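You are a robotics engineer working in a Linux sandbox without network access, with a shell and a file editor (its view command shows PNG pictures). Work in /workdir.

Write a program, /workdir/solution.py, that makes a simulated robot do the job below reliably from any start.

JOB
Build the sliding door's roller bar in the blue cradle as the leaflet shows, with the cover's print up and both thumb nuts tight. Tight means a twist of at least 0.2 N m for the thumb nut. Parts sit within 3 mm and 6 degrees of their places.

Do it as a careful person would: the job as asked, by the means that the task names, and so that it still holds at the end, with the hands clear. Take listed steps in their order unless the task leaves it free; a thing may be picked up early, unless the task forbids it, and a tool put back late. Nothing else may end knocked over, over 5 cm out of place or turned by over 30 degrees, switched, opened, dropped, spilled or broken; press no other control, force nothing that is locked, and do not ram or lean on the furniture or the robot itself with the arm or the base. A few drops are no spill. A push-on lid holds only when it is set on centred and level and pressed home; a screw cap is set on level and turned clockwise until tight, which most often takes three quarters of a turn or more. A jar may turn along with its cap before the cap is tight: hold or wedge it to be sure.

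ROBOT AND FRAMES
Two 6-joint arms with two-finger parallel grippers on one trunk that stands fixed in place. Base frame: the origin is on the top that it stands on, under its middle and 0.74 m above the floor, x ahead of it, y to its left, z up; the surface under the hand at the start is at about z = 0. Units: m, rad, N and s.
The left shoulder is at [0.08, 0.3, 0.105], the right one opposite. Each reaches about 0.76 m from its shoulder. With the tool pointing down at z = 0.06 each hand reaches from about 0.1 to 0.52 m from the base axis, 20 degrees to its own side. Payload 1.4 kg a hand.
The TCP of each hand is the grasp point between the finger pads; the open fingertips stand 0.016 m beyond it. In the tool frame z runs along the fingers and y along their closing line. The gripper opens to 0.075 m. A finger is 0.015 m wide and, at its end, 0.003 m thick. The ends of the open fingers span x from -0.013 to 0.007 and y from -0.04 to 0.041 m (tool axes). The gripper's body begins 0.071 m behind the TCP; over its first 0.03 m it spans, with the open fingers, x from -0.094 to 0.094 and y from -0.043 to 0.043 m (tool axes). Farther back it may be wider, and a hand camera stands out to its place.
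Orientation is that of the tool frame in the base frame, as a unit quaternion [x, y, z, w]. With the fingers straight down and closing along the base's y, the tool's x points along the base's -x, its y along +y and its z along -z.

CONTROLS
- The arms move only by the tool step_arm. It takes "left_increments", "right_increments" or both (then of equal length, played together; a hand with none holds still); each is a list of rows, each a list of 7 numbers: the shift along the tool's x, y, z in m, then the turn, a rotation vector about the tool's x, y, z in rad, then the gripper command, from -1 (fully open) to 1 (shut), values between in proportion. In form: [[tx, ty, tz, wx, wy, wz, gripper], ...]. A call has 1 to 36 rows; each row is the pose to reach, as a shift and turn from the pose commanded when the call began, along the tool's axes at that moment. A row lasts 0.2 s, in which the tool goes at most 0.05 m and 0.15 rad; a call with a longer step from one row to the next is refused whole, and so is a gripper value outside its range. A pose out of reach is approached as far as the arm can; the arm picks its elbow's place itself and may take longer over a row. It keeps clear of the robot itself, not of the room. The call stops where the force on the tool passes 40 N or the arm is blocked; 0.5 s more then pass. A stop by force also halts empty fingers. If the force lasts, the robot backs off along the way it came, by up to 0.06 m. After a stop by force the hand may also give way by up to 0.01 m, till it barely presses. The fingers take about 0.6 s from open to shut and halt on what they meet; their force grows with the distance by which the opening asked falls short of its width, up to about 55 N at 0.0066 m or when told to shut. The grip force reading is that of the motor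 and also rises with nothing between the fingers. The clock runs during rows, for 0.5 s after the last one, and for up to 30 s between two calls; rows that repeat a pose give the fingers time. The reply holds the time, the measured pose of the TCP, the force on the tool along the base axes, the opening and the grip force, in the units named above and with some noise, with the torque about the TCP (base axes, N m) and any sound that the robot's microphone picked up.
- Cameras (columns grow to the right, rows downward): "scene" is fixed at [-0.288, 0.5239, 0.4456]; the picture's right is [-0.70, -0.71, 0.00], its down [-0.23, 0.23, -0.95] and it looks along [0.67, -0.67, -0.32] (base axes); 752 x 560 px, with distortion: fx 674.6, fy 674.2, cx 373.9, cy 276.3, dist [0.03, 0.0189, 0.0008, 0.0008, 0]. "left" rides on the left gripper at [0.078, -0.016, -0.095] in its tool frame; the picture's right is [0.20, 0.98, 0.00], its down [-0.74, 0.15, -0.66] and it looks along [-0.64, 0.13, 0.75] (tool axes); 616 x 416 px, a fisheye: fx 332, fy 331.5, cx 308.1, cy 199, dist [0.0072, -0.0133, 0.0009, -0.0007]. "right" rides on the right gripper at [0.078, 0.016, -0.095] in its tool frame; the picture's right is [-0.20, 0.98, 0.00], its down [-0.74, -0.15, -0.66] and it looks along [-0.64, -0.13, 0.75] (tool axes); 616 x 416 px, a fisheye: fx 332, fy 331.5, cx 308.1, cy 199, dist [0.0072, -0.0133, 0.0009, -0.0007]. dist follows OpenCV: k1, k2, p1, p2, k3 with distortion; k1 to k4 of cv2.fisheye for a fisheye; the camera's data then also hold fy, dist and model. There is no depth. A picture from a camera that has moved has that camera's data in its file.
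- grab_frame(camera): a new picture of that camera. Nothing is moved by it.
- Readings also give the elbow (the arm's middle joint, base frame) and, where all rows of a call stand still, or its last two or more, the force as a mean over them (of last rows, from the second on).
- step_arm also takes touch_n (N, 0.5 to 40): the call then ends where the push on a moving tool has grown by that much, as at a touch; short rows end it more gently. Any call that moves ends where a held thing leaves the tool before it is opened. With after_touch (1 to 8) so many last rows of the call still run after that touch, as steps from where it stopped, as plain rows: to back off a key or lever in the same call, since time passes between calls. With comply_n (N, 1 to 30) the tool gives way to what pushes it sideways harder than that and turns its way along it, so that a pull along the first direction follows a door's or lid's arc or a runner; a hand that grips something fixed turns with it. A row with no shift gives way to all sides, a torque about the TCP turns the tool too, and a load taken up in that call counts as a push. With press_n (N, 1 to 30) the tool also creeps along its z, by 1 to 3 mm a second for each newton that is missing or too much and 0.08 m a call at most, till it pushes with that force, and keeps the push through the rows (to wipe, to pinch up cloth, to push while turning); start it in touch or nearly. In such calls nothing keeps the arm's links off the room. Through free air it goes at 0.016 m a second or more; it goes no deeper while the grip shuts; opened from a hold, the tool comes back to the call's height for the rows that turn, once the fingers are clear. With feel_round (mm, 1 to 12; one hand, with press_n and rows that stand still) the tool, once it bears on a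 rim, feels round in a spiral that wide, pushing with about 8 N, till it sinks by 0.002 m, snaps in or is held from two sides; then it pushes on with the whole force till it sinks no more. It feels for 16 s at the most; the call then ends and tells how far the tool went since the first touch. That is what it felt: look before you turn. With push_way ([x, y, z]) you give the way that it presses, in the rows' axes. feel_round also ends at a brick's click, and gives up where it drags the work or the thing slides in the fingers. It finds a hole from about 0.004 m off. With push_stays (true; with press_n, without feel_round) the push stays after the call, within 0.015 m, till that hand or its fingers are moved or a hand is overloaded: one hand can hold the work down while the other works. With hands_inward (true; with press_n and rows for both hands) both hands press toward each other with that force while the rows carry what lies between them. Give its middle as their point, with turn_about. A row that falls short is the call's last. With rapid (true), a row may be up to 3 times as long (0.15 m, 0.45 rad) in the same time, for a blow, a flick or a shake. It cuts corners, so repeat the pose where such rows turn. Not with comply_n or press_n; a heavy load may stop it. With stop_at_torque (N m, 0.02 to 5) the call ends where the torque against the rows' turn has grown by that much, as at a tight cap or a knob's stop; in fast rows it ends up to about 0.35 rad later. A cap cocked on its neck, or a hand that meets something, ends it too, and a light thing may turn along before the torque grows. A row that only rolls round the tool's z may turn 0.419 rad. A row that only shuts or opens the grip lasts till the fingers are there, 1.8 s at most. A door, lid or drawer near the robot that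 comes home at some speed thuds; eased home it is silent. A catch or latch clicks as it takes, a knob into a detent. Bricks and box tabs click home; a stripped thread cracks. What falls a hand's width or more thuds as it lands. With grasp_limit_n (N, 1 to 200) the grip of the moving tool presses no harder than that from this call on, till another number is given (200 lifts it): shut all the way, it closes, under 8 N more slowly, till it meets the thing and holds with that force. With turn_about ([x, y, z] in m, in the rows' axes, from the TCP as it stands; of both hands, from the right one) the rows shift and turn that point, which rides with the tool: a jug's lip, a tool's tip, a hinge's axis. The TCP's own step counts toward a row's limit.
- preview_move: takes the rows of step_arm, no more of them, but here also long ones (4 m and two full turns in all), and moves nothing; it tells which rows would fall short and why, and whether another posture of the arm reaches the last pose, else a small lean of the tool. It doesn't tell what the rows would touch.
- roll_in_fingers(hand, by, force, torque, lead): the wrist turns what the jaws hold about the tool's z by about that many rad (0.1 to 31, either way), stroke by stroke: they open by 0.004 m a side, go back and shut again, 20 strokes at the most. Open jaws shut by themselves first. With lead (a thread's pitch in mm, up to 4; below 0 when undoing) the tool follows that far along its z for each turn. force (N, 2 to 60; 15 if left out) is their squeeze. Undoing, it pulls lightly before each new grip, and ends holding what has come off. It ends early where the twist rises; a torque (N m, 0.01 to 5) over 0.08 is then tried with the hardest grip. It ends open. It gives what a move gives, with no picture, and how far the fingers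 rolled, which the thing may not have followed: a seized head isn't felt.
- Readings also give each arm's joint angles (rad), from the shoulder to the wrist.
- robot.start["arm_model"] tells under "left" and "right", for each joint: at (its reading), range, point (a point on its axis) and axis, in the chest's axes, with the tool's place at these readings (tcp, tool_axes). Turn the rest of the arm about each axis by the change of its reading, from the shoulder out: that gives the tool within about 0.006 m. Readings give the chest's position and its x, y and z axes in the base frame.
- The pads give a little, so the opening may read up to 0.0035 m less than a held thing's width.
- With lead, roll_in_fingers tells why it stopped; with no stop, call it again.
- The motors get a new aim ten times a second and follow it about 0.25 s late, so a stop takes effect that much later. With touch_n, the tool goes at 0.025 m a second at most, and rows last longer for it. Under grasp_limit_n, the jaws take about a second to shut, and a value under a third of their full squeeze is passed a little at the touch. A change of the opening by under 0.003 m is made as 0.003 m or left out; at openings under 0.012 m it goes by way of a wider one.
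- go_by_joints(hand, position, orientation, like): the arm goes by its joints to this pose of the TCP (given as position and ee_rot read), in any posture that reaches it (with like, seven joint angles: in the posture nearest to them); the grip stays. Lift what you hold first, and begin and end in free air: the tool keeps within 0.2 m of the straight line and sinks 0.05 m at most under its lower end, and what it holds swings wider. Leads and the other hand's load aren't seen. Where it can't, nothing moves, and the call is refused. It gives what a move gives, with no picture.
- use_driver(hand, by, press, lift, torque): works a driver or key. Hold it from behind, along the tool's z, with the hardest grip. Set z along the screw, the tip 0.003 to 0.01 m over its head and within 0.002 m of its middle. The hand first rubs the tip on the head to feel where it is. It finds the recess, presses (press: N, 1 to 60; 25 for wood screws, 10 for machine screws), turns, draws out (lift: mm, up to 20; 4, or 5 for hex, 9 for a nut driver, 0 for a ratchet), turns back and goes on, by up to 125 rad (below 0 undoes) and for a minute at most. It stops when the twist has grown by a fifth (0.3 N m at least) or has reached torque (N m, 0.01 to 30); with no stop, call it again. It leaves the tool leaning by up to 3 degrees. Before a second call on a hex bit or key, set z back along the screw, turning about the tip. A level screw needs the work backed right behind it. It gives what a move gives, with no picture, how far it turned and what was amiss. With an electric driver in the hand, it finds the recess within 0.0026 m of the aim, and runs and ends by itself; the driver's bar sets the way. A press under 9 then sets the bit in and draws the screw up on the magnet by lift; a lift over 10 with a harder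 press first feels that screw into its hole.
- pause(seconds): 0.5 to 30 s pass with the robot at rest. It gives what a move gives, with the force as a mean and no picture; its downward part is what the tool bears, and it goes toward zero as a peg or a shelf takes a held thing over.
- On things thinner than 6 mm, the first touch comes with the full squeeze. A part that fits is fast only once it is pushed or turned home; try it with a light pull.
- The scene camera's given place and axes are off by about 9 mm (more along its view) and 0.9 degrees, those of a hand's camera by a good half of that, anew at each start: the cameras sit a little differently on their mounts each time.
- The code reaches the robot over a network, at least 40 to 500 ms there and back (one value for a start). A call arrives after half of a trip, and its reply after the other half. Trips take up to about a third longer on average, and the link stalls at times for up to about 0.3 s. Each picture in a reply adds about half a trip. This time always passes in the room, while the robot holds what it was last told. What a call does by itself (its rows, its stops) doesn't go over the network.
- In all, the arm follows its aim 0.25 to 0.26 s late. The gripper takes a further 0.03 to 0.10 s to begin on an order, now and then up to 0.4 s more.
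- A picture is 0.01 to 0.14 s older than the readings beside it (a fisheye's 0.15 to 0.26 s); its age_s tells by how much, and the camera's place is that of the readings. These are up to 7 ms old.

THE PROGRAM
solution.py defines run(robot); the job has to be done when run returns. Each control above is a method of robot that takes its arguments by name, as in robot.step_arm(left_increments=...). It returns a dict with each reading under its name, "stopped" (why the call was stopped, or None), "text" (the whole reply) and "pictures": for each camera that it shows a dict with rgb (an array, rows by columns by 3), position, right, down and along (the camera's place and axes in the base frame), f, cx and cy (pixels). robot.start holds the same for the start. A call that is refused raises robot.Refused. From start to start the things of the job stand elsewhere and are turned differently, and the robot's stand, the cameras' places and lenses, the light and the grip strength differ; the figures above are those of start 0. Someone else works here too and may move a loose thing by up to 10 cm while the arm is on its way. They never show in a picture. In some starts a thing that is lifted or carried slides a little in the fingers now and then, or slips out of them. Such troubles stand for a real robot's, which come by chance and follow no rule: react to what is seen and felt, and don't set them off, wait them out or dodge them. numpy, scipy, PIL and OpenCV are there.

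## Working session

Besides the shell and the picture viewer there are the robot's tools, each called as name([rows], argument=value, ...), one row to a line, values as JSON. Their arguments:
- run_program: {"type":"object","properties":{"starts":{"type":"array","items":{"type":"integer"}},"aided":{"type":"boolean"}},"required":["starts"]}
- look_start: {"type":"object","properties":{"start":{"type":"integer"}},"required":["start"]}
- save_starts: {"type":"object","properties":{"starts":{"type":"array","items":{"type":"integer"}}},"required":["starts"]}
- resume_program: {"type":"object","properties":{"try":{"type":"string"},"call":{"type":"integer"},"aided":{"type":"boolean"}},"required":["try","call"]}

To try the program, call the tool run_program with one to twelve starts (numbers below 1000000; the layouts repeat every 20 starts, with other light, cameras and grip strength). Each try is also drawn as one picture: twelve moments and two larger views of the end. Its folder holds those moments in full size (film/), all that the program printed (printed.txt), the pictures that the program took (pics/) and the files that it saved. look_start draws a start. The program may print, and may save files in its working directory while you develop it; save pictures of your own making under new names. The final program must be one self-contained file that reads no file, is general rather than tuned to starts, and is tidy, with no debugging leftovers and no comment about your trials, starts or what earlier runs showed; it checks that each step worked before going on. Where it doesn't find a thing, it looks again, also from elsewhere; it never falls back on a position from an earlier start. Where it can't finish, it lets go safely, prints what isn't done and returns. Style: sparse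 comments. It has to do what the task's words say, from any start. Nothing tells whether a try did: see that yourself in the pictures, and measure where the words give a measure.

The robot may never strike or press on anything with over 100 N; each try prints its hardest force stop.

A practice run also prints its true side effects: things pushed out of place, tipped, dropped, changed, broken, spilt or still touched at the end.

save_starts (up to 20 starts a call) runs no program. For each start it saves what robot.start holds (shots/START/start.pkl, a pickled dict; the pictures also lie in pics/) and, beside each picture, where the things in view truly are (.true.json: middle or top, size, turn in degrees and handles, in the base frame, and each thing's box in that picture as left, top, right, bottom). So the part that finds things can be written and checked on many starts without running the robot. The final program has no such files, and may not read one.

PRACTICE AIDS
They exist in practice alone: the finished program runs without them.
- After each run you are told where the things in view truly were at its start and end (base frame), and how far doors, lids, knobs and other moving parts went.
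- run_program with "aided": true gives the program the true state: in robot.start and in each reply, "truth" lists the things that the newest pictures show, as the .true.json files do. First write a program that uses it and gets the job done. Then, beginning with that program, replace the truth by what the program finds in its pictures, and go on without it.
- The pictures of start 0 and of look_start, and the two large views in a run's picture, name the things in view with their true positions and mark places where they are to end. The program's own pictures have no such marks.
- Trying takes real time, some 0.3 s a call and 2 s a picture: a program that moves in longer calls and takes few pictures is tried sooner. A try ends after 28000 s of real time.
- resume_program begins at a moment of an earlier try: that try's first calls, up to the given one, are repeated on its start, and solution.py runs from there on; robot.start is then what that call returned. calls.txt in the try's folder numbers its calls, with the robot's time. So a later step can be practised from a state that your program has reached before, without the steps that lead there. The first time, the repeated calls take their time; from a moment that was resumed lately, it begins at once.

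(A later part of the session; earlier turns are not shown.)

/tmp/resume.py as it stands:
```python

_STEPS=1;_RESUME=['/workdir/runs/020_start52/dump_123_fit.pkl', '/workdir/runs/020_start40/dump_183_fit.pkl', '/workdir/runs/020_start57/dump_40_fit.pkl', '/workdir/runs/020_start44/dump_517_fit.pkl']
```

```bash
cd /workdir && cat src/i_move.py
```

```text
# ---------------------------------------------------------------- moving and looking

BACK_OFF = np.array([0.010, 0.018, 0.018, 0.018, 0.012, 0.012])
# Where the hand stands to look about: distance from the arm's foot, height, outward lean in degrees.
OUTLOOKS = [(0.16, 0.14, -3), (0.23, 0.19, 15), (0.24, 0.25, 35), (0.36, 0.21, 22), (0.45, 0.17, 28)]


class Mover:
    """Moves the arms by way of their joint angles, making up for friction, and takes pictures."""

    def __init__(self, robot):
        self.robot = robot
        self.arms = [Arm(robot.start, side) for side in ("left", "right")]
        self.scene = Scene(self.arms)
        self.unsure, self.view = set(self.arms), None

    def call(self, name, **arguments):
        reply = getattr(self.robot, name)(**arguments)
        for arm in self.arms:
            arm.read(reply)
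        return reply

    def sync(self, arm):
        """Makes the commanded pose a known one again."""
        if arm in self.unsure:
            tool = arm.chain.tool(arm.q)
            arm.aim = arm.q
            self.call("go_by_joints", hand=arm.side, position=tool[:3, 3].tolist(),
                      orientation=Rotation.from_matrix(tool[:3, :3]).as_quat().tolist(), like=np.insert(arm.q, 2, 0).tolist())
            self.unsure.discard(arm)

    def send(self, arm, aims, **options):
        """Plays the commanded postures; gives the reason if it was stopped."""
        steps = [arm.aim]
        for aim in aims:
            move = offset(inv(arm.chain.tool(steps[-1])) @ arm.chain.tool(aim))
            steps += list(np.linspace(steps[-1], aim, 2 + int(max(norm(move[:3]) / 0.046, norm(move[3:]) / 0.138)))[1:])
        for first in range(0, len(steps) - 1, 36):
            part = np.array(steps[first:first + 37])
            tools = arm.chain.tool(part)
            rows = [[*offset(pose).tolist(), arm.grip] for pose in inv(tools[0]) @ tools[1:]]
            reply = self.call("step_arm", **{arm.side + "_increments": rows}, **options)
            arm.aim = part[-1]
            if reply["stopped"] or "reach" in reply["text"] or "press_n" in options:
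                self.unsure.add(arm)
            if reply["stopped"]:
                dense = along(arm.chain, part, MM)
                nearest = dense[norm(arm.chain.tool(dense)[:, :3, 3] - arm.chain.tool(arm.q)[:3, 3]).argmin()]
                arm.aim = nearest if "row's line" in reply["text"] else arm.q
                return reply["stopped"]

    def follow(self, arm, postures, **options):
        """Leads each joint by what it lags, so that the readings pass through the postures."""
        aims = []
        for last, q in zip([arm.q, *postures], postures):
            arm.ways = np.where(abs(q - last) > 1e-4, q > last, arm.ways)
            aims.append(q + arm.lags[arm.ways, range(6)])
        return self.send(arm, aims + [aims[-1]] * 2, **options)

    def set_fingers(self, arm, opening, squeeze=200):
        arm.grip = float(np.clip(1 - 2 * opening / OPEN, -1, 1))
        self.send(arm, [arm.aim] * 2, grasp_limit_n=squeeze)

    def trace(self, arm, hands, **options):
        """Takes the tool through these poses; gives the reason if it was stopped."""
        self.sync(arm)
        ways = (np.gradient(arm.posture(hands), axis=0) > 0).astype(int)
        return self.follow(arm, arm.posture(hands, -arm.lags[ways, range(6)])[1:], **options)

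    def relax(self, arm):
        """Takes the push off what the hand bears on."""
        self.sync(arm)
        self.send(arm, [arm.q + arm.lags.mean(0)] * 2)

    def way_to(self, arm, goal):
        self.sync(arm)
        corners = Room(self.scene, arm).route(goal, max(arm.width, OPEN * (1 - arm.grip) / 2))
        return None if corners is None else along(arm.chain, corners, 0.025 if arm.held else 0.032, 0.7)[1:]

    def travel(self, arm, goal):
        way = self.way_to(arm, goal)
        return way is not None and not self.follow(arm, way) and arm not in self.unsure

    @staticmethod
    def descent(arm, hand, rise):
        """Postures of a last stretch from above, in which every joint keeps to one way."""
        back = arm.posture(shifted(hand, Z * rise)) - arm.posture(hand)
        ways = (back < 0.003).astype(int)
        ways[1:4] = back[1:4] < 0
        goal = arm.posture(hand, -arm.lags[ways, range(6)])
        extra = np.where(ways, -1, 1) * np.maximum(abs(back), BACK_OFF) - back
        share = np.array([1, 1, 0.85, 0.65, 0.47, 0.32, 0.2, 0.11, 0.04, 0])[:, None]
        return goal + share * back + share ** 2 * extra

    def arrive(self, arm, hand, rise=0.012, afar=False):
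        """Comes down on a pose to within a millimetre or so, and learns the joints' lag."""
        self.sync(arm)
        last = self.descent(arm, hand, rise)
        if arm.chain.margin(last).min() < 0:
            return False
        way = self.way_to(arm, last[0]) if afar else along(arm.chain, np.array([arm.q, last[0]]), 0.012)[1:]
        if way is None or self.follow(arm, [*way, *last[1:]]) or arm in self.unsure:
            return False
        arm.lags[arm.ways, range(6)] += 0.8 * np.clip(last[-1] - arm.q, -0.01, 0.01)
        return True

    def rise(self, arm, by):
        """Straight up, out of a grip or a seat."""
        hands = shifted(arm.hand(), Z * np.linspace(0, by, 3 + int(by / 0.006))[:, None] ** 1.3 / by ** 0.3)
        postures = arm.posture(hands)
        postures += arm.q - postures[0]
        postures = postures[arm.chain.margin(postures) > 0]
        return len(postures) > 1 and not self.follow(arm, postures[1:])

    def picture(self, arm):
        return View(self.robot.grab_frame(camera=arm.side)["pictures"][arm.side], arm)

    def look(self, arm):
        self.view = self.picture(arm)
        self.view.classify()
        return self.scene.absorb(self.view)

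    @staticmethod
    def outlook(arm, heading, reach, height, lean):
        turned = frame(arm.chain.foot, spin(Z, heading * DEG * arm.inward))
        return arm.chain.solve(turned @ frame((reach, 0, height), spin(Y, -lean * DEG) @ DOWN))

    def first_look(self):
        """Each arm draws in and looks over the middle of the table, which also shows up its errors."""
        views = []
        for arm in self.arms:
            self.sync(arm)
            drawn_in = np.r_[arm.q[0], self.outlook(arm, 0, 0.2, 0.15, 5)[1:]]
            self.follow(arm, along(arm.chain, np.array([arm.q, drawn_in]), 0.03, 0.7)[1:])
        for arm in self.arms:
            for k, (heading, level) in enumerate([(12, 0), (12, 1), (12, 2), (55, 2), (55, 1), (55, 0), (30, 1), (5, 0)]):
                goal = self.outlook(arm, heading, *OUTLOOKS[level])
                goal[4:] += np.array([0.1 * (level == 1), 0.5]) * (-1) ** k
                self.follow(arm, along(arm.chain, np.array([arm.q, goal]), 0.03, 0.7)[1:])
                views.append(self.picture(arm))
        self.scene.settle_in(views)
        self.scene.find_long()
        self.choose_parks()

    def make_way(self, arm):
        """Parks the other arm."""
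        other, = set(self.arms) - {arm}
        if norm(other.park - other.q) > 0.1:
            self.travel(other, other.park)

    def choose_parks(self):
        for arm in self.arms:
            room = Room(self.scene, arm)
            options = np.array([self.outlook(arm, heading, 0.16, 0.14, 0) for heading in (-50, -30, -10, 5)])
            arm.park = options[np.argmax(np.minimum(room.gap(room.wide, arm.hand_at(options), BULK), 0.05))]

    def search(self, done, wanted, most=30):
        """Looks about, where most of the wanted ground shows, until done() holds."""
        if done():
            return True
        wanted, options = wanted[::4, ::4].copy(), []
        lens = self.scene.lens
        for arm, heading, level in itertools.product(self.arms, range(-110, 111, 20), range(len(OUTLOOKS))):
            q = self.outlook(arm, heading, *OUTLOOKS[level])
            seen = apply(inv(arm.hand_at(q) @ arm.mount()), CELLS[::4, ::4])
            clear = (lens[arm].colour_at(seen) != HIDDEN) * np.clip((0.65 - norm(seen)) / 0.3, 0, 1)
            options.append((arm, q, clear))
        while not done() and most:
            rooms = {arm: Room(self.scene, arm) for arm in self.arms}
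            free = [(arm, q, clear) for arm, q, clear in options
                    if rooms[arm].gap(rooms[arm].wide, arm.hand_at(q), np.vstack([BULK, finger_points(OPEN)])) > 0.04]
            best = max(free, key=lambda o: (o[2] * wanted).sum() / (3 + norm(o[1] - o[0].q)), default=None)
            if best is None or (best[2] * wanted).sum() < 2:
                break
            arm, q, clear = best
            options = [option for option in options if option[1] is not q]
            arm.grip = arm.grip if arm.held else -1.0
            if abs(arm.hand_at(q)[1, 3]) < 0.15:
                self.make_way(arm)
            if self.travel(arm, q):
                self.look(arm)
                self.scene.find_long()
                wanted *= 1 - 0.8 * clear
                most -= 1
        return done()
```

```bash
cd /workdir && cat src/j_job.py; cat dev/x_debug.py; cat dev/mk.sh dev/build.py
```

```text
# ---------------------------------------------------------------- the job

class Step:
    """A part's place on its base, and how far above it the part first meets what takes it (mm)."""

    def __init__(self, kind, at, z, entry, base="plate"):
        self.kind, self.base, self.seat, self.entry = kind, base, flat(*np.r_[at, z] * MM), entry * MM


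STEPS = ([Step("plate", (0, 0), SADDLE, 7, "cradle")] + [Step("bush", at, 4, 21) for at in AXLES]
         + [Step("wheel", at, 6, 13) for at in AXLES] + [Step("spacer", at, 4, 32) for at in STUDS]
         + [Step("guide", (0, 0), 4, 11)] + [Step("buffer", at, 4, 11) for at in TONGUES]
         + [Step("cover", (0, 0), 20, 16)] + [Step("nut", at, 30, 6) for at in STUDS])
HOVER, RAKE_HOVER = 0.035, 0.016
THREAD = 6 * MM
TWIST = 0.33
WIDE, NARROW = 9 * MM, 5 * MM
# A plan with no grip rakes the thing to the spot.
Plan = collections.namedtuple("Plan", "cost thing arm grip hand spot")


class Builder(Mover):

    def goal(self, step):
        return self.scene.all(step.base)[0].pose @ step.seat

    def loose(self, kind):
        return [thing for thing in self.scene.all(kind) if not (thing.fitted or thing.holder or thing.given_up)]

    def unexplored(self):
        """How much each cell of the table is worth a look."""
        reach = np.min([norm(CELLS - arm.chain.foot) for arm in self.arms], 0)
        cradles = self.scene.all("cradle")
        if not cradles:
            return 1.0 * (reach < 0.6)
        along_it, behind = np.moveaxis(apply(inv(cradles[0].pose), CELLS), 2, 0)[:2]
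        return (reach < 0.8) * (abs(along_it) < 0.6) * (abs(behind) < 0.3) * (0.1 + 0.3 ** self.scene.votes.sum(2))

    def survey(self):
        def complete():
            return all(len(self.scene.all(kind)) >= sum(step.kind == kind for step in STEPS) for kind in HOLDS)

        self.first_look()
        self.search(lambda: self.scene.all("cradle"), self.unexplored())
        self.search(complete, self.unexplored(), 6)
        self.choose_parks()

    def free_spots(self, room, thing):
        """Poses on the bare table, among the job's things, with room around them."""
        shape, votes = thing.shape, self.scene.votes
        known = np.array([t.pose[:2, 3] for t in self.scene.things if t.sightings > 1 or t.kind in LONG])
        hull = ConvexHull(np.vstack([known, *[arm.chain.foot[:2] for arm in self.arms]])).equations
        bare = (votes[..., TABLE] > 0.7 * votes.sum(2)) & ((CELLS[..., :2] @ hull[:, :2].T + hull[:, 2]).max(2) < 0.03)
        places = CELLS[::5, ::5][bare[::5, ::5]]
        yaws = np.arange(0, 360 / shape.turns, 30) * DEG if shape.turns else np.zeros(1)
        poses = frame(places[:, None], spin(Z, yaws)).reshape(-1, 4, 4)
        half = shape.size / MM / 2 + 6
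        under = lattice((-half[0], half[0]), (-half[1], half[1]), (0, 0), 12) + shape.middle * [1, 1, 0]
        return poses[(room.gap(room.wide, poses, under) >= 0) & bare[cell_of(apply(poses, under))].all(1)]

    def rakes(self, thing, arm):
        """Plans to hook the shut fingertips behind a thing's top and draw it to where it is easier to take."""
        room, top = Room(self.scene, arm, [thing], True), thing.shape.top
        for at in np.array(AXLES if thing.kind == "plate" else [(0, 0)]) * MM:
            crown = top[norm(top[:, :2] - at) < 0.025]
            crown = apply(thing.pose, crown[crown[:, 2] > crown[:, 2].max() - MM])
            middle = crown.mean(0)
            for axes, length in itertools.product(spin(Z, np.arange(0, 360, 15) * DEG), (0.035, 0.07, 0.11)):
                pull = -axes[:, 0] * length
                spot = shifted(thing.pose, pull)
                gain = [min(abs(norm(pose[:3, 3] - a.chain.foot) - 0.35) for a in self.arms) for pose in (thing.pose, spot)]
                if pull @ (middle - thing.pose[:3, 3]) < -1e-4 or gain[1] > max(gain[0] - 0.025, 0.15):
                    continue
                hook = frame(middle + axes[:, 0] * ((crown - middle) @ axes[:, 0]).max(), axes)
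                costs = np.mean([room.rate(shifted(hook, share * pull)[None], RAKES, np.zeros(len(RAKES)), RAKE_HOVER * (share == 0))[0]
                                 for share in (0, 0.33, 0.67, 1)], 0)
                swept = apply(shifted(thing.pose, np.linspace(0.2, 1, 5)[:, None] * pull), thing.shape.face)
                costs += 9 + 20 * gain[1] + 20 * (room.tight[fine_cell(swept)] > 0).mean() + 1.5 * thing.setbacks[arm, None]
                yield Plan(costs.min(), thing, arm, None, hook @ RAKES[costs.argmin()], spot)

    def plan(self, step):
        """The cheapest way on: straight to the seat, or to a spot on the table for a new grip."""
        grips, spins = GRIPS[step.kind], SHAPES[step.kind].spins
        astray = [t for t in self.loose(step.kind) if norm((t.pose - self.goal(step))[:2, 3]) < 0.025]
        lean, rooms = (grips.pitches / 0.5) ** 2, {arm: Room(self.scene, arm, astray, True) for arm in self.arms}
        seating = {arm: room.rate(self.goal(step) @ spins, grips.poses, grips.widths + NARROW, step.entry + 0.016)[0]
                   + 4 * lean + grips.costs for arm, room in rooms.items()}

        def taking(room, pose):
            costs, hands = room.rate(pose @ spins, grips.poses, grips.widths + WIDE, HOVER)
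            return costs + 0.7 * lean + grips.costs, hands

        def best(costs, thing, arm, hands, spot=None):
            return Plan(costs.min(), thing, arm, costs.argmin(), hands[costs.argmin()], spot)

        takes = []
        for thing, arm in itertools.product(astray or self.loose(step.kind), self.arms):
            costs, hands = taking(Room(self.scene, arm, [thing], True), thing.pose)
            costs += [3 / (1 + thing.sightings) + 2 * thing.setbacks[arm, k] + 1.5 * thing.setbacks[arm] for k in range(len(costs))]
            takes.append((costs, thing, arm, hands))
        plans = [best(costs + seating[arm], thing, arm, hands) for costs, thing, arm, hands in takes]
        costs, thing, arm, hands = min(takes, key=lambda take: take[0].min())
        second = min(self.arms, key=lambda a: seating[a].min())
        if costs.min() > 9 and step.kind != "cover":
            plans += [rake for _, thing, arm, _ in takes for rake in self.rakes(thing, arm)]
        if min(plan.cost for plan in plans) > costs.min() + seating[second].min() + 4:
            spots = self.free_spots(rooms[arm], thing)
            awkward = sum((norm(spots[:, :3, 3] - a.chain.foot) - 0.33) ** 2 for a in (arm, second))
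            awkward += 0.1 * norm(spots[:, :3, 3] - thing.pose[:3, 3]) ** 2
            for spot in spots[np.argsort(awkward)[:30]]:
                there = rooms[arm].rate(spot @ spins, grips.poses, grips.widths + WIDE, HOVER)[0]
                onward = (taking(rooms[second], spot)[0] + seating[second]).min()
                plans.append(best(costs + there + onward + 2, thing, arm, hands, spot))
        return min(plans, key=lambda plan: plan.cost)

    def grasp(self, plan):
        _, thing, arm, k, hand, _ = plan
        width, grip = GRIPS[thing.kind].widths[k], inv(thing.pose) @ hand
        opening = Room(self.scene, arm, [thing]).opening(hand, width)
        arm.grip = float(1 - 2 * opening / OPEN)
        for _ in range(3):
            arrived = self.arrive(arm, hand, 0.018)
            if not arrived or norm((arm.hand() - hand)[:3, 3]) < 2 * MM:
                break
        if arrived:
            self.set_fingers(arm, 0)
        if arrived and -4 * MM < arm.width - width < 2.5 * MM and arm.width > MM:
            self.scene.hand_over(thing, arm, True)
            self.scene.squeeze(thing, grip)
            self.scene.views = []
            arm.holding = width, arm.width
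        else:
            self.set_fingers(arm, opening)
        self.rise(arm, 0.025)
        return arm.held

    def rake(self, plan):
        _, thing, arm, _, hand, spot = plan
        if self.arrive(arm, hand):
            self.trace(arm, shifted(hand, np.linspace(0, 1, 25)[:, None] * (spot - thing.pose)[:3, 3]), touch_n=20)
            thing.pose = shifted(thing.pose, (arm.hand() - hand)[:3, 3] * [1, 1, 0])
        self.rise(arm, HOVER)
        self.scene.loosen(thing, [0.01, 0.01, 0, 0, 0, 0.3 * (thing.shape.turns > 0)])
        self.scene.views = []
        if thing.kind in LONG:
            self.scene.lose(thing)
        self.look(arm)

    def watch(self, arm):
        """Looks, and follows the held thing if it has slid in the fingers. False if it is gone."""
        thing, before = arm.held, arm.held.pose
        if abs(arm.width - arm.holding[1]) < 2.5 * MM:
            self.scene.loosen(thing, [0.5 * MM, 0, 0.5 * MM, 0, 0.02, 0])
            share = self.look(arm).get(thing, 1)
            if share < 0.7 or norm((thing.pose - before)[:3, 3]) > 1.2 * MM:
                starts = [frame(PAD + shift * MM, spin(Y, angle * DEG)) @ frame(-PAD) @ before
                          for angle in (0, -7, 7, -15, 15, -25, 25) for shift in (0 * Z, 4 * Z, 4 * X, -4 * X)]
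                share = self.scene.refind(self.view, thing, [thing.pose, *starts], [3 * MM, MM / 3, 3 * MM, 0.02, 0.1, 0.03])
                self.note("refound", offset(thing.pose @ inv(before)), share)
            return True
        self.scene.hand_over(thing, arm, False)
        self.scene.lose(thing)
        return False

    def let_go(self, arm):
        thing = arm.held
        self.scene.hand_over(thing, arm, False)
        self.set_fingers(arm, Room(self.scene, arm, [thing]).opening(arm.hand(), arm.holding[0]))
        self.scene.views = []
        self.rise(arm, HOVER)
        self.sync(arm)
        self.set_fingers(arm, arm.holding[0] + 0.03)

    def bring(self, arm, goal, lift):
        """Carries the held thing to above its goal."""
        thing, room = arm.held, Room(self.scene, arm)
        cost, hand = room.rate(goal @ thing.shape.spins, inv(thing.pose)[None], np.array([arm.holding[0] + NARROW]), lift)
        if np.isinf(cost[0]):
            return False
        arrived = self.arrive(arm, shifted(hand[0], Z * lift), afar=True)
        return self.watch(arm) and arrived

    def set_down(self, arm, spot):
        thing = arm.held
        if self.bring(arm, spot, 0.02):
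            self.arrive(arm, spot @ thing.turn_at(spot) @ inv(thing.pose))
            self.relax(arm)
            self.let_go(arm)
            self.scene.forget(thing)
            thing.pose = flat(*thing.pose[:2, 3], 0, yaw_of(thing.pose))
            self.scene.add(thing, UPRIGHT + [3 * MM, 3 * MM, 0, 0, 0, 0.03 * (thing.shape.turns > 0)])
            self.look(arm)

    def put_aside(self, arm):
        """Frees the hand at the nearest free spot or, failing that, on what lies under it."""
        spots = self.free_spots(Room(self.scene, arm), arm.held)
        for spot in spots[np.argsort(norm((spots - arm.held.placed())[:, :2, 3]) + norm(spots[:, :3, 3] - arm.chain.foot) / 2)[:40]]:
            if arm.held:
                self.set_down(arm, spot)
        if arm.held and self.watch(arm):
            thing = arm.held
            self.lower(arm, shifted(thing.placed(), -Z * thing.placed()[2, 3]))
            self.relax(arm)
            self.let_go(arm)
            self.scene.lose(thing)

    def lower(self, arm, goal, force=12):
        """Takes the held thing straight down to beyond the goal, or until it meets that much force."""
        thing = arm.held
        heights = np.arange((thing.placed() - goal)[2, 3] - MM, -0.4 * MM * force, -1.5 * MM)
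        hands = shifted(goal, Z * heights[:, None]) @ thing.turn_at(goal) @ inv(thing.pose)
        postures = arm.posture(hands, arm.q - arm.aim)
        if len(postures) and arm.chain.margin(postures).min() > 0:
            self.follow(arm, postures, touch_n=force)

    def line_up(self, arm, step):
        thing = arm.held
        for _ in range(3):
            goal = self.goal(step)
            arrived = self.arrive(arm, shifted(goal, Z * (step.entry + 3 * MM)) @ thing.turn_at(goal) @ inv(thing.pose))
            if not (self.watch(arm) and arrived):
                return False
            miss = thing.miss(self.goal(step))
            self.note("hover", miss)
            if norm(miss[:2]) + thing.shape.radius * abs(miss[5]) / 2 < 1.1 * MM:
                break
        return True

    def insert(self, arm, step):
        thing = arm.held
        if not self.bring(arm, self.goal(step), step.entry + 0.016):
            return False
        for _ in range(4):
            if not self.line_up(arm, step):
                return False
            self.lower(arm, self.goal(step))
            self.note("down", thing.miss(self.goal(step)))
            if step.kind in SMALL and 1.5 * MM < thing.miss(self.goal(step))[2] < step.entry - 3 * MM:
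                self.sync(arm)
                self.lower(arm, self.goal(step), 28)
                self.note("pressed", thing.miss(self.goal(step)))
            self.relax(arm)
            if not self.watch(arm):
                return False
            height = thing.miss(self.goal(step))[2]
            self.note("looked", thing.miss(self.goal(step)))
            if height < 2 * MM:
                self.let_go(arm)
                return self.check(arm, thing, step)
            self.rise(arm, max(step.entry + 0.008 - height, 0.006))
        return False

    def stroke(self, arm, nut, grip):
        """Tool poses on a nut, over as wide a clockwise turn as there is room for."""
        heading = np.arctan2(*(nut.pose[:3, 3] - arm.chain.foot)[1::-1])
        hands = frame(nut.pose[:3, 3], spin(Z, heading - np.linspace(-2, 2, 34))) @ GRIPS["nut"].poses[grip]
        postures, room = arm.posture(hands), Room(self.scene, arm, [nut], True)
        free = arm.chain.margin(np.array([postures, arm.posture(shifted(hands, Z * 0.012))])).min(0) > 0.04
        free &= (room.gap(room.wide, hands, BULK) > 0) & (room.elbow_room(postures) > 0)
        runs = np.nonzero(np.diff(np.r_[0, free, 0]))[0].reshape(-1, 2)
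        return hands[slice(*max(runs, key=np.diff, default=(0, 0)))]

    def follow_nut(self, arm, nut, grip):
        self.scene.loosen(nut, [0, 0, MM, 0, 0, 0])
        self.look(arm)
        return self.stroke(arm, nut, grip)

    def tighten(self, nut, step):
        """Runs a nut down with a light grip, then draws it up slowly with the full one until it twice holds."""
        pitches = GRIPS["nut"].pitches
        arm, grip = max(itertools.product(self.arms, np.nonzero(abs(pitches) < 0.6)[0]), key=lambda way: (
            len(self.stroke(way[0], nut, way[1])) - 25 * abs(pitches[way[1]]) - 30 * norm(nut.pose[:3, 3] - way[0].chain.foot)))
        hands, opening, stops = self.stroke(arm, nut, grip), GRIPS["nut"].widths[0] + 0.012, 0
        if len(hands) < 10:
            return False
        self.make_way(arm)
        arm.grip = float(1 - 2 * opening / OPEN)
        hand, place = hands[arm.chain.margin(arm.posture(shifted(hands, Z * 0.02))).argmax()], nut.pose[:3, 3]
        if not self.arrive(arm, shifted(hand, Z * 0.02), afar=True):
            return False
        hands = self.follow_nut(arm, nut, grip)
        self.arrive(arm, shifted(hand, nut.pose[:3, 3] - place))
        for _ in range(5 + 450 // len(hands)):
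            self.trace(arm, hands[max(np.argmax(hands[:, :3, 0] @ arm.hand()[:3, 0]), 1)::-1])
            hands = self.follow_nut(arm, nut, grip)
            self.note("nut", np.r_[nut.miss(self.goal(step))[:3], (arm.hand() - hands[0])[:3, 3] * DEG * 1000], len(hands))
            if norm((arm.hand() - hands[0])[:3, 3] * [1, 1, 0.6]) > 1.8 * MM and not self.arrive(arm, hands[0]):
                break
            self.set_fingers(arm, 0, 200 if stops else 20)
            slowly = frame(nut.pose[:3, 3], spin(Z, np.arange(34) * -0.03)) @ shifted(hands[0], -nut.pose[:3, 3])
            turning = slowly if stops else hands
            turning = shifted(turning, -Z * np.linspace(0, 1.5 * MM, len(turning))[:, None])
            stopped = self.trace(arm, turning, stop_at_torque=TWIST if stops else 0.12)
            stops = stops + 1 if "torque" in (stopped or "") else 0
            self.relax(arm)
            self.set_fingers(arm, opening)
            if stops == 3:
                break
        self.rise(arm, HOVER)
        self.follow_nut(arm, nut, grip)
        self.note("tight", nut.miss(self.goal(step)))
        return stops == 3 and nut.miss(self.goal(step))[2] < 3 * MM - THREAD

    def check(self, arm, thing, step):
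        """Looks whether a part sits in its place."""
        scene, base, turning = self.scene, self.scene.all(step.base)[0], MM / thing.shape.radius
        seat = step.seat @ thing.turn_at(self.goal(step))
        scene.loosen(thing, [0.02] * 3 + [0.5, 0.5, 0.5 * (thing.shape.turns > 0)])
        scene.tie(thing, base, seat, [0.6 * MM, 0.6 * MM, 2 * MM, 0.03, turning, turning])
        thing.fitted = True
        share = self.look(arm).get(thing, 0)
        if share < 0.7:
            tilts = [np.eye(3)] + [spin(axis, min(0.25, 2 * MM / size)) for axis, size in zip((X, -X, Y, -Y), thing.shape.size[[1, 1, 0, 0]] / 3)]
            starts = [shifted(base.pose @ seat, Z * z) @ frame(axes=tilt) for z in np.arange(0, step.entry + MM, 4 * MM) for tilt in tilts]
            share = scene.refind(self.view, thing, starts, [2 * MM, 2 * MM, 2 * MM, 0.1, 2 * turning, 2 * turning * (thing.shape.turns > 0)])
        miss = thing.miss(self.goal(step))
        self.note("released", miss, share)
        thing.fitted = share > 0.55 and norm(miss[:3]) < 2.2 * MM and norm(miss[3:]) < (3 if step.kind in LONG else 5) * DEG
        if thing.fitted:
            scene.tie(thing, base, seat, [0.3 * MM] * 3 + [0.003, 0.2 * turning, 0.5 * turning])
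        elif share < 0.55:
            scene.lose(thing)
        return thing.fitted

    def note(self, *what):
        pass

    def sight(self, arm, thing):
        """Takes a close look at a thing that is about to be taken. False if it isn't there."""
        self.scene.loosen(thing, [MM, MM, 0, 0, 0, 0.02 * (thing.shape.turns > 0)])
        share = self.look(arm).get(thing, 0)
        if share < 0.7 and thing.kind in LONG and thing in self.scene.things:
            starts = [thing.pose @ nudge([0, y, z, roll, 0, 0]) for y, z, roll in grid((0, -0.004, 0.004), (0, -0.004, 0.004), (0, -0.1, 0.1))]
            share = self.scene.refind(self.view, thing, starts, [3 * MM, 3 * MM, 3 * MM, 0.08, 0.02, 0.02])
        if share < 0.5 and thing in self.scene.things:
            self.scene.lose(thing)
        return share >= 0.5

    def fit(self, step):
        ready = None
        for _ in range(24):
            if not self.search(lambda: self.loose(step.kind), self.unexplored()):
                return False
            plan = self.plan(step)
            cost, thing, arm, k, hand, spot = plan
            if np.isinf(cost):
                thing.given_up = True
                continue
            hover = shifted(hand, Z * (RAKE_HOVER if k is None else HOVER))
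            away = offset(inv(hover) @ arm.hand())
            if ready != (arm, thing) or norm(away[:3]) > 0.012 or norm(away[3:]) > 0.3:
                self.make_way(arm)
                arm.grip = 1.0 if k is None else float(1 - 2 * min(GRIPS[step.kind].widths[k] + 0.03, OPEN) / OPEN)
                if self.arrive(arm, hover, afar=True):
                    ready = (arm, thing) if self.sight(arm, thing) else None
                else:
                    thing.setbacks.update([arm, (arm, k)])
                continue
            ready = None
            if k is None:
                thing.setbacks = collections.Counter({(arm, k): thing.setbacks[arm, k] + 1})
                self.rake(plan)
            elif not self.grasp(plan):
                thing.setbacks.update([arm, (arm, k)])
            elif spot is not None:
                self.set_down(arm, spot)
            elif self.insert(arm, step):
                return step.kind != "nut" or self.tighten(thing, step)
            if arm.held:
                thing.setbacks.update([arm, (arm, k)])
                self.put_aside(arm)
        return False

    def build(self, steps):
        for k, step in enumerate(steps):
            if not self.fit(step):
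                print("Not done:", ", ".join(step.kind for step in steps[k:]))
                break
        for arm in self.arms:
            self.travel(arm, arm.park)


def run(robot):
    builder = Builder(robot)
    builder.survey()
    builder.build(STEPS)


import pickle, os, time, traceback, functools
np.set_printoptions(precision=1,suppress=True,linewidth=220)
_U=np.r_[[1e3]*3,[1/DEG]*3]; _F=None; _S=dict(depth=0,pic=dict(left=0,right=0),calls=0,t=0,truth={},snaps=[])
def _log(*a):
    global _F
    _F=_F or open('log.txt','w',buffering=1); print('  '*_S['depth']+' '.join(str(x) for x in a),file=_F)
def _fmt(x):
    if isinstance(x,Arm): return x.side[0].upper()
    if isinstance(x,Thing): return '%s%s'%(x.kind,'(held)' if x.holder else (x.pose[:3,3]*1e3).round().astype(int))
    if isinstance(x,Step): return '%s@%s'%(x.kind,(x.seat[:2,3]*1e3).round().astype(int))
    if isinstance(x,np.ndarray) and x.shape==(4,4): return 'T%s'%(x[:3,3]*1e3).round().astype(int)
    if isinstance(x,np.ndarray): return str(x.round(2).tolist()) if x.size<=6 else 'arr'
    if isinstance(x,(float,np.floating)): return '%.3g'%x
    if isinstance(x,list) and len(x)>5: return ''
    if isinstance(x,(tuple,list)): return '('+' '.join(_fmt(y) for y in x[:8])+')'
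    if isinstance(x,dict):
        a=_S['arm']; near=sorted(x,key=lambda t:norm((t.pose if t.holder else inv(a.hand())@t.pose)[:3,3])-t.shape.radius/2-(t.holder is not None))[:3]
        return '{'+' '.join('%s:%.2f'%(k.kind,x[k]) for k in near)+'}'
    return 'fn' if callable(x) else '' if isinstance(x,View) else str(x)
class _Rec:
    def __init__(s,robot): s.r=robot; s.start=robot.start; s.Refused=robot.Refused; s.log=[('start',{},s.slim(robot.start))]
    def slim(s,d):
        d=dict(d); d['pictures']={k:{a:b for a,b in p.items() if a!='rgb'} for k,p in (d.get('pictures') or {}).items()}; return d
    def __getattr__(s,name):
        def f(**kw):
            try: d=getattr(s.r,name)(**kw)
            except s.Refused as e: _log('REFUSED',name,e); raise
            s.log.append((name,kw,s.slim(d))); _S['calls']+=1; _S['t']=d.get('time',_S['t'])
            if name=='grab_frame': _S['pic'][kw['camera']]+=1; _S['truth']=d.get('truth') or []
            opts={k:v for k,v in kw.items() if 'increments' not in k and k!='push_way'}
            if name not in('grab_frame','go_by_joints') and (d['stopped'] or set(opts)-{'touch_n','grasp_limit_n','stop_at_torque'} or 'reach' in d['text'] or 'sound' in d['text']):
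                side='left' if 'left_increments' in kw or kw.get('hand')=='left' else 'right'
                _log('#%d'%_S['calls'],name,opts,'F',d[side+'_wrist_force'],'T',d[side+'_ft_torque'][2],'w',d[side+'_grip_width'],'|',' / '.join(l for l in d['text'].split('\n') if not l.startswith(('left_','right_','chest','time','left joints','right joints')))[:400])
            return d
        return f
def _wrap(cls,name,nest=True,after=None):
    f=getattr(cls,name)
    def g(self,*a,**kw):
        head='%s %s'%(name,' '.join([_fmt(x) for x in a]+['%s=%s'%(k,_fmt(v)) for k,v in kw.items()]))
        if nest: _log('[%d #%d] %s'%(_S['t'],_S['calls'],head)); _S['depth']+=1
        try: r=f(self,*a,**kw)
        finally: _S['depth']-=nest
        extra=after(self,r,*a) if after else ''
        _log(*(['  ->',_fmt(r),extra] if nest else [head,'->',_fmt(r),extra])); return r
    setattr(cls,name,g)
_absorb=Scene.absorb
def _snap(self,view):
    v=copy.copy(view); v.rgb=v.colours=None; v.blobs=[]; st=(v,self.arms,self.things,self.cov.astype(np.float32))
    pickle.dump((_S['calls'],view.arm.side,_S['pic'][view.arm.side],pickle.dumps(_plain(st))),_S.setdefault('sf',None) or _S.__setitem__('sf',open('snaps.pkl','wb')) or _S['sf']); _S['sf'].flush()
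    _S['arm']=view.arm; before=view.arm.hand_at(view.q,view.slack); T={t:t.pose.copy() for t in self.things}; r=_absorb(self,view)
    _S['jump']=offset(inv(before)@view.arm.hand_at(view.q,view.slack))*_U; _S['new']=[_fmt(t) for t in self.things if t not in T]; _S['gone']=[_fmt(t) for t in T if t not in self.things]
    h=view.arm.held; _S['slid']=(np.kron(np.eye(2),h.pose[:3,:3])@offset(inv(T[h])@h.pose))*_U if h in T else ''
    return r
def _plain(st):
    v,arms,things,cov=st
    return dict(view={k:x for k,x in vars(v).items() if k!='arm'},arms=[{k:x for k,x in vars(a).items() if k not in('held','chain')} for a in arms],cov=cov,
                things=[dict({k:x for k,x in vars(t).items() if k not in('shape','holder','step','setbacks')},holder=t.holder and t.holder.side) for t in things])
Scene.absorb=_snap
_wrap(Mover,'look',False,lambda s,r,a:'#%d jump %s'%(_S['calls'],_S['jump'])+''.join(' %s %s'%(k,_S[k]) for k in('slid','new','gone') if len(_S[k])))
_wrap(Mover,'arrive',False,lambda s,r,a,h,*_:'miss %s'%(np.r_[a.hand()[:3,3]-h[:3,3],offset(inv(h)@a.hand())[3:]]*_U))
_wrap(Mover,'travel',False); _wrap(Scene,'refind',False)
_wrap(Builder,'plan',False,lambda s,r,st:'pitch %d lean %d'%(round(-np.arcsin(r.hand[2,0])/DEG),round(np.arcsin(r.hand[2,1])/DEG))+('' if r.grip is None else ' width %d'%(GRIPS[st.kind].widths[r[3]]*1e3)))
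for _n in _NESTED if '_NESTED' in dir() else ('survey','fit','grasp','insert','set_down','put_aside','tighten','rake'): _wrap(Builder,_n,True,(lambda s,r,p:'width %.1f'%(p.arm.width*1e3)) if _n=='grasp' else None)
Builder.note=lambda s,w,e,*a:_log(w,e*_U,*[_fmt(x) for x in a])
class _P(pickle.Pickler):
    def persistent_id(s,o):
        if isinstance(o,type) and globals().get(o.__name__) is o: return 'class '+o.__name__
        if isinstance(o,Shape): return [k for k,v in SHAPES.items() if v is o][0]
        if isinstance(o,_Rec): return 'robot'
        if isinstance(o,np.ndarray) and o.ndim==3 and o.dtype==np.uint8: return 'rgb'
def _dump(b,tag,*a):
    _S['dumps']=_S.get('dumps',0)+(tag!='fit')
    if _S['dumps']<8 or tag=='fit':
        with open('dump_%d_%s.pkl'%(_S['calls'],tag),'wb') as f: _P(f).dump((b,a))
def _on(cls,name,bad):
    f=getattr(cls,name)
    def g(self,*a,**kw):
        r=f(self,*a,**kw)
        if bad(r): _dump(self,name,*a)
        return r
    setattr(cls,name,g)
_on(Mover,'arrive',lambda r:not r); _on(Builder,'plan',lambda r:r.cost>12)
_fit=Builder.fit
def _fit2(self,step):
    _dump(self,'fit',STEPS.index(step)); return _fit(self,step)
Builder.fit=_fit2
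class _L(pickle.Unpickler):
    def persistent_load(s,k): return globals()[k[6:]] if k.startswith('class ') else SHAPES.get(k)
_run=run
if '_RESUME' in dir():
    def _run(R):
        f,=[f for f in _RESUME if np.allclose(_L(open(f,'rb')).load()[0].arms[1].q,np.array(R.start['right_joint angles'])[ACTIVE],atol=0.004)
            and np.allclose(_L(open(f,'rb')).load()[0].arms[0].q,np.array(R.start['left_joint angles'])[ACTIVE],atol=0.004)]
        b,(k,)=_L(open(f,'rb')).load(); b.robot=R; [vars(t).setdefault('given_up',False) for t in b.scene.things]; _log('resumed',f); b.build(STEPS[k:k+_STEPS])
def run(robot):
    R=_Rec(robot); t=time.process_time()
    try: _run(R)
    except Exception: _log(traceback.format_exc()); print(traceback.format_exc()[-600:])
    print('calls',_S['calls'],'pics',sum(_S['pic'].values()),'sim',round(_S['t']),'cpu',round(time.process_time()-t)); pickle.dump(R.log,open('log.pkl','wb'))
#!/bin/bash
# mk.sh [dump files to resume from] : build solution.py with the debug harness
cd /workdir
if [ $# -gt 0 ]; then python3 -c "
import sys,os; print('\n_STEPS=%s;_RESUME=%r'%(os.environ.get('N',99),[os.path.abspath(f) for f in sys.argv[1:]]))" "$@" > /tmp/resume.py; python3 dev/build.py /tmp/resume.py dev/x_debug.py; else python3 dev/build.py dev/x_debug.py; fi
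python3 -m py_compile solution.py
"""build.py [extra files...] -> solution.py  (src/*.py + extras)"""
import sys,glob,os
os.chdir('/workdir')
extra=[a for a in sys.argv[1:] if not a.startswith('-')]
only=[a[1:] for a in sys.argv[1:] if a.startswith('-')]
files=[f for f in sorted(glob.glob('src/[a-z]_*.py')) if not only or os.path.basename(f)[0] in only[0]]
open('solution.py','w').write(''.join(open(f).read() for f in files+extra))
```

```bash
cd /workdir && cat dev/ed.py && cat dev/t21.py && cat dev/t31.py && cat dev/br.sh dev/tl.sh && ls runs/020_start52/*.pkl runs/020_start40/*.pkl runs/023*/*.pkl; df -h . | tail -1
```

```text
def sub(f,a,b,n=1):
    f=f if '/' in f else '/workdir/src/'+f; s=open(f).read(); assert s.count(a)>=1,(f,a); open(f,'w').write(s.replace(a,b) if n==0 else s.replace(a,b,n))
def between(f,a,b,new):
    f=f if '/' in f else '/workdir/src/'+f; s=open(f).read(); i=s.index(a); j=s.index(b,i+1) if b else len(s); open(f,'w').write(s[:i]+new+s[j:])
import sys; sys.path.insert(0,'/workdir/dev')
from snap import *
for f in sys.argv[1:]:
    b,(k,)=dump(f); step=STEPS[k] if isinstance(k,int) else k; t=time.time(); p=b.plan(step)
    print(f,step.kind,'%.2f'%p.cost,p.arm.side,p.thing.pose[:3,3]*1e3,'grip',p.grip,'tilt %.0f'%(tilt_of(p.hand@frame(axes=DOWN))/DEG),'hand',p.hand[:3,3]*1e3,p.spot if p.spot is None else p.spot[:3,3]*1e3,'%.1fs'%(time.time()-t))
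import sys; sys.path.insert(0,'/workdir/dev')
from snap import *
np.set_printoptions(linewidth=250,precision=0)
b,(k,)=dump(sys.argv[1]); step=STEPS[k] if isinstance(k,int) else k; t=b.loose(step.kind)[0]; arm=b.arms[0]
R=Room(b.scene,arm,[t],True); A=np.arange(0,360,15)
H=(frame(t.pose[:3,3]+Z*0.015,spin(Z,A*DEG))@flat(0.007,0,0))[:,None]@RAKES; H=H.reshape(-1,4,4); P=grid(A,range(8))
q=arm.posture(H); q2=arm.posture(shifted(H,Z*0.049)); m=np.minimum(arm.chain.margin(q),arm.chain.margin(q2)); ok=m>0.04
H,P,q,q2=[a[ok] for a in(H,P,q,q2)]
C=np.c_[R.gap(R.tight,H,finger_points(0.)),R.gap(R.easy,H,BULK)-3*MM,R.gap(R.wide,shifted(H,Z*HOVER),BULK),R.elbow_room(q),R.elbow_room(q2)]*1e3
for i in np.argsort(-C.min(1))[:12]: print(P[i],'fing body above own own2',C[i],apply(H[i],Z*.016)*1e3)
print([(x.kind,x.pose[:2,3]*1e3) for x in b.scene.things if norm(x.pose[:3,3]-t.pose[:3,3])<.15])
np.set_printoptions(precision=2)
for a in (150,165,180,195,210,225):
  for k in (0,1,2,3):
    h=frame(t.pose[:3,3]+Z*0.015,spin(Z,a*DEG))@flat(0.007,0,0)@RAKES[k]; qs=arm.posture(np.array([h,shifted(h,Z*.03),shifted(h,Z*.049)]))
    print(a,k,qs[0],arm.chain.margin(qs),R.elbow_room(qs)*1e3//1,R.gap(R.tight,h,finger_points(0.))*1e3//1,R.gap(R.easy,h,BULK)*1e3//1)
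#!/bin/bash
# br.sh run [from] [n]: brief log (no looks, no working arrivals)
grep -v "^ *\(arrive\|travel\).*-> True\|^ *-> \(True\|None\) $" runs/$1/log.txt | grep -v "^ *look [LR] .*[]0-9]$" | sed 's/^ *//; s/  */ /g; s/\[ /[/g; s/ -> / >/; s/stopped in row//; s/the force on the tool changed by as much.*/touch/; s/step_arm//' | tail -n ${2:-+1} | head -${3:-40} | cut -c1-${4:-150}
#!/bin/bash
# tl.sh run [n] : tail of the log without the arrivals that worked
grep -v "^ *\(arrive\|travel\).*-> True" runs/$1/log.txt | tail -${2:-25} | cut -c1-${3:-210}
runs/020_start40/dump_102_fit.pkl
runs/020_start40/dump_118_fit.pkl
runs/020_start40/dump_135_fit.pkl
runs/020_start40/dump_151_fit.pkl
runs/020_start40/dump_167_fit.pkl
runs/020_start40/dump_183_fit.pkl
runs/020_start40/dump_184_arrive.pkl
runs/020_start40/dump_188_arrive.pkl
runs/020_start40/dump_194_arrive.pkl
runs/020_start40/dump_200_arrive.pkl
runs/020_start40/dump_206_arrive.pkl
runs/020_start40/dump_208_plan.pkl
runs/020_start40/dump_211_plan.pkl
runs/020_start40/dump_50_fit.pkl
runs/020_start40/dump_68_fit.pkl
runs/020_start40/dump_86_fit.pkl
runs/020_start40/log.pkl
runs/020_start40/snaps.pkl
runs/020_start52/dump_106_fit.pkl
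runs/020_start52/dump_123_fit.pkl
runs/020_start52/dump_151_plan.pkl
runs/020_start52/dump_153_plan.pkl
runs/020_start52/dump_155_plan.pkl
runs/020_start52/dump_157_plan.pkl
runs/020_start52/dump_159_plan.pkl
runs/020_start52/dump_50_fit.pkl
runs/020_start52/dump_50_plan.pkl
runs/020_start52/dump_53_plan.pkl
runs/020_start52/dump_72_fit.pkl
runs/020_start52/dump_90_fit.pkl
runs/020_start52/log.pkl
runs/020_start52/snaps.pkl
runs/023_start52/dump_0_fit.pkl
runs/023_start52/dump_28_plan.pkl
runs/023_start52/dump_31_arrive.pkl
runs/023_start52/dump_31_plan.pkl
runs/023_start52/dump_32_arrive.pkl
runs/023_start52/dump_32_plan.pkl
runs/023_start52/log.pkl
runs/023_start52/snaps.pkl
/dev/vda        252G  4.5G   77G   6% /
```

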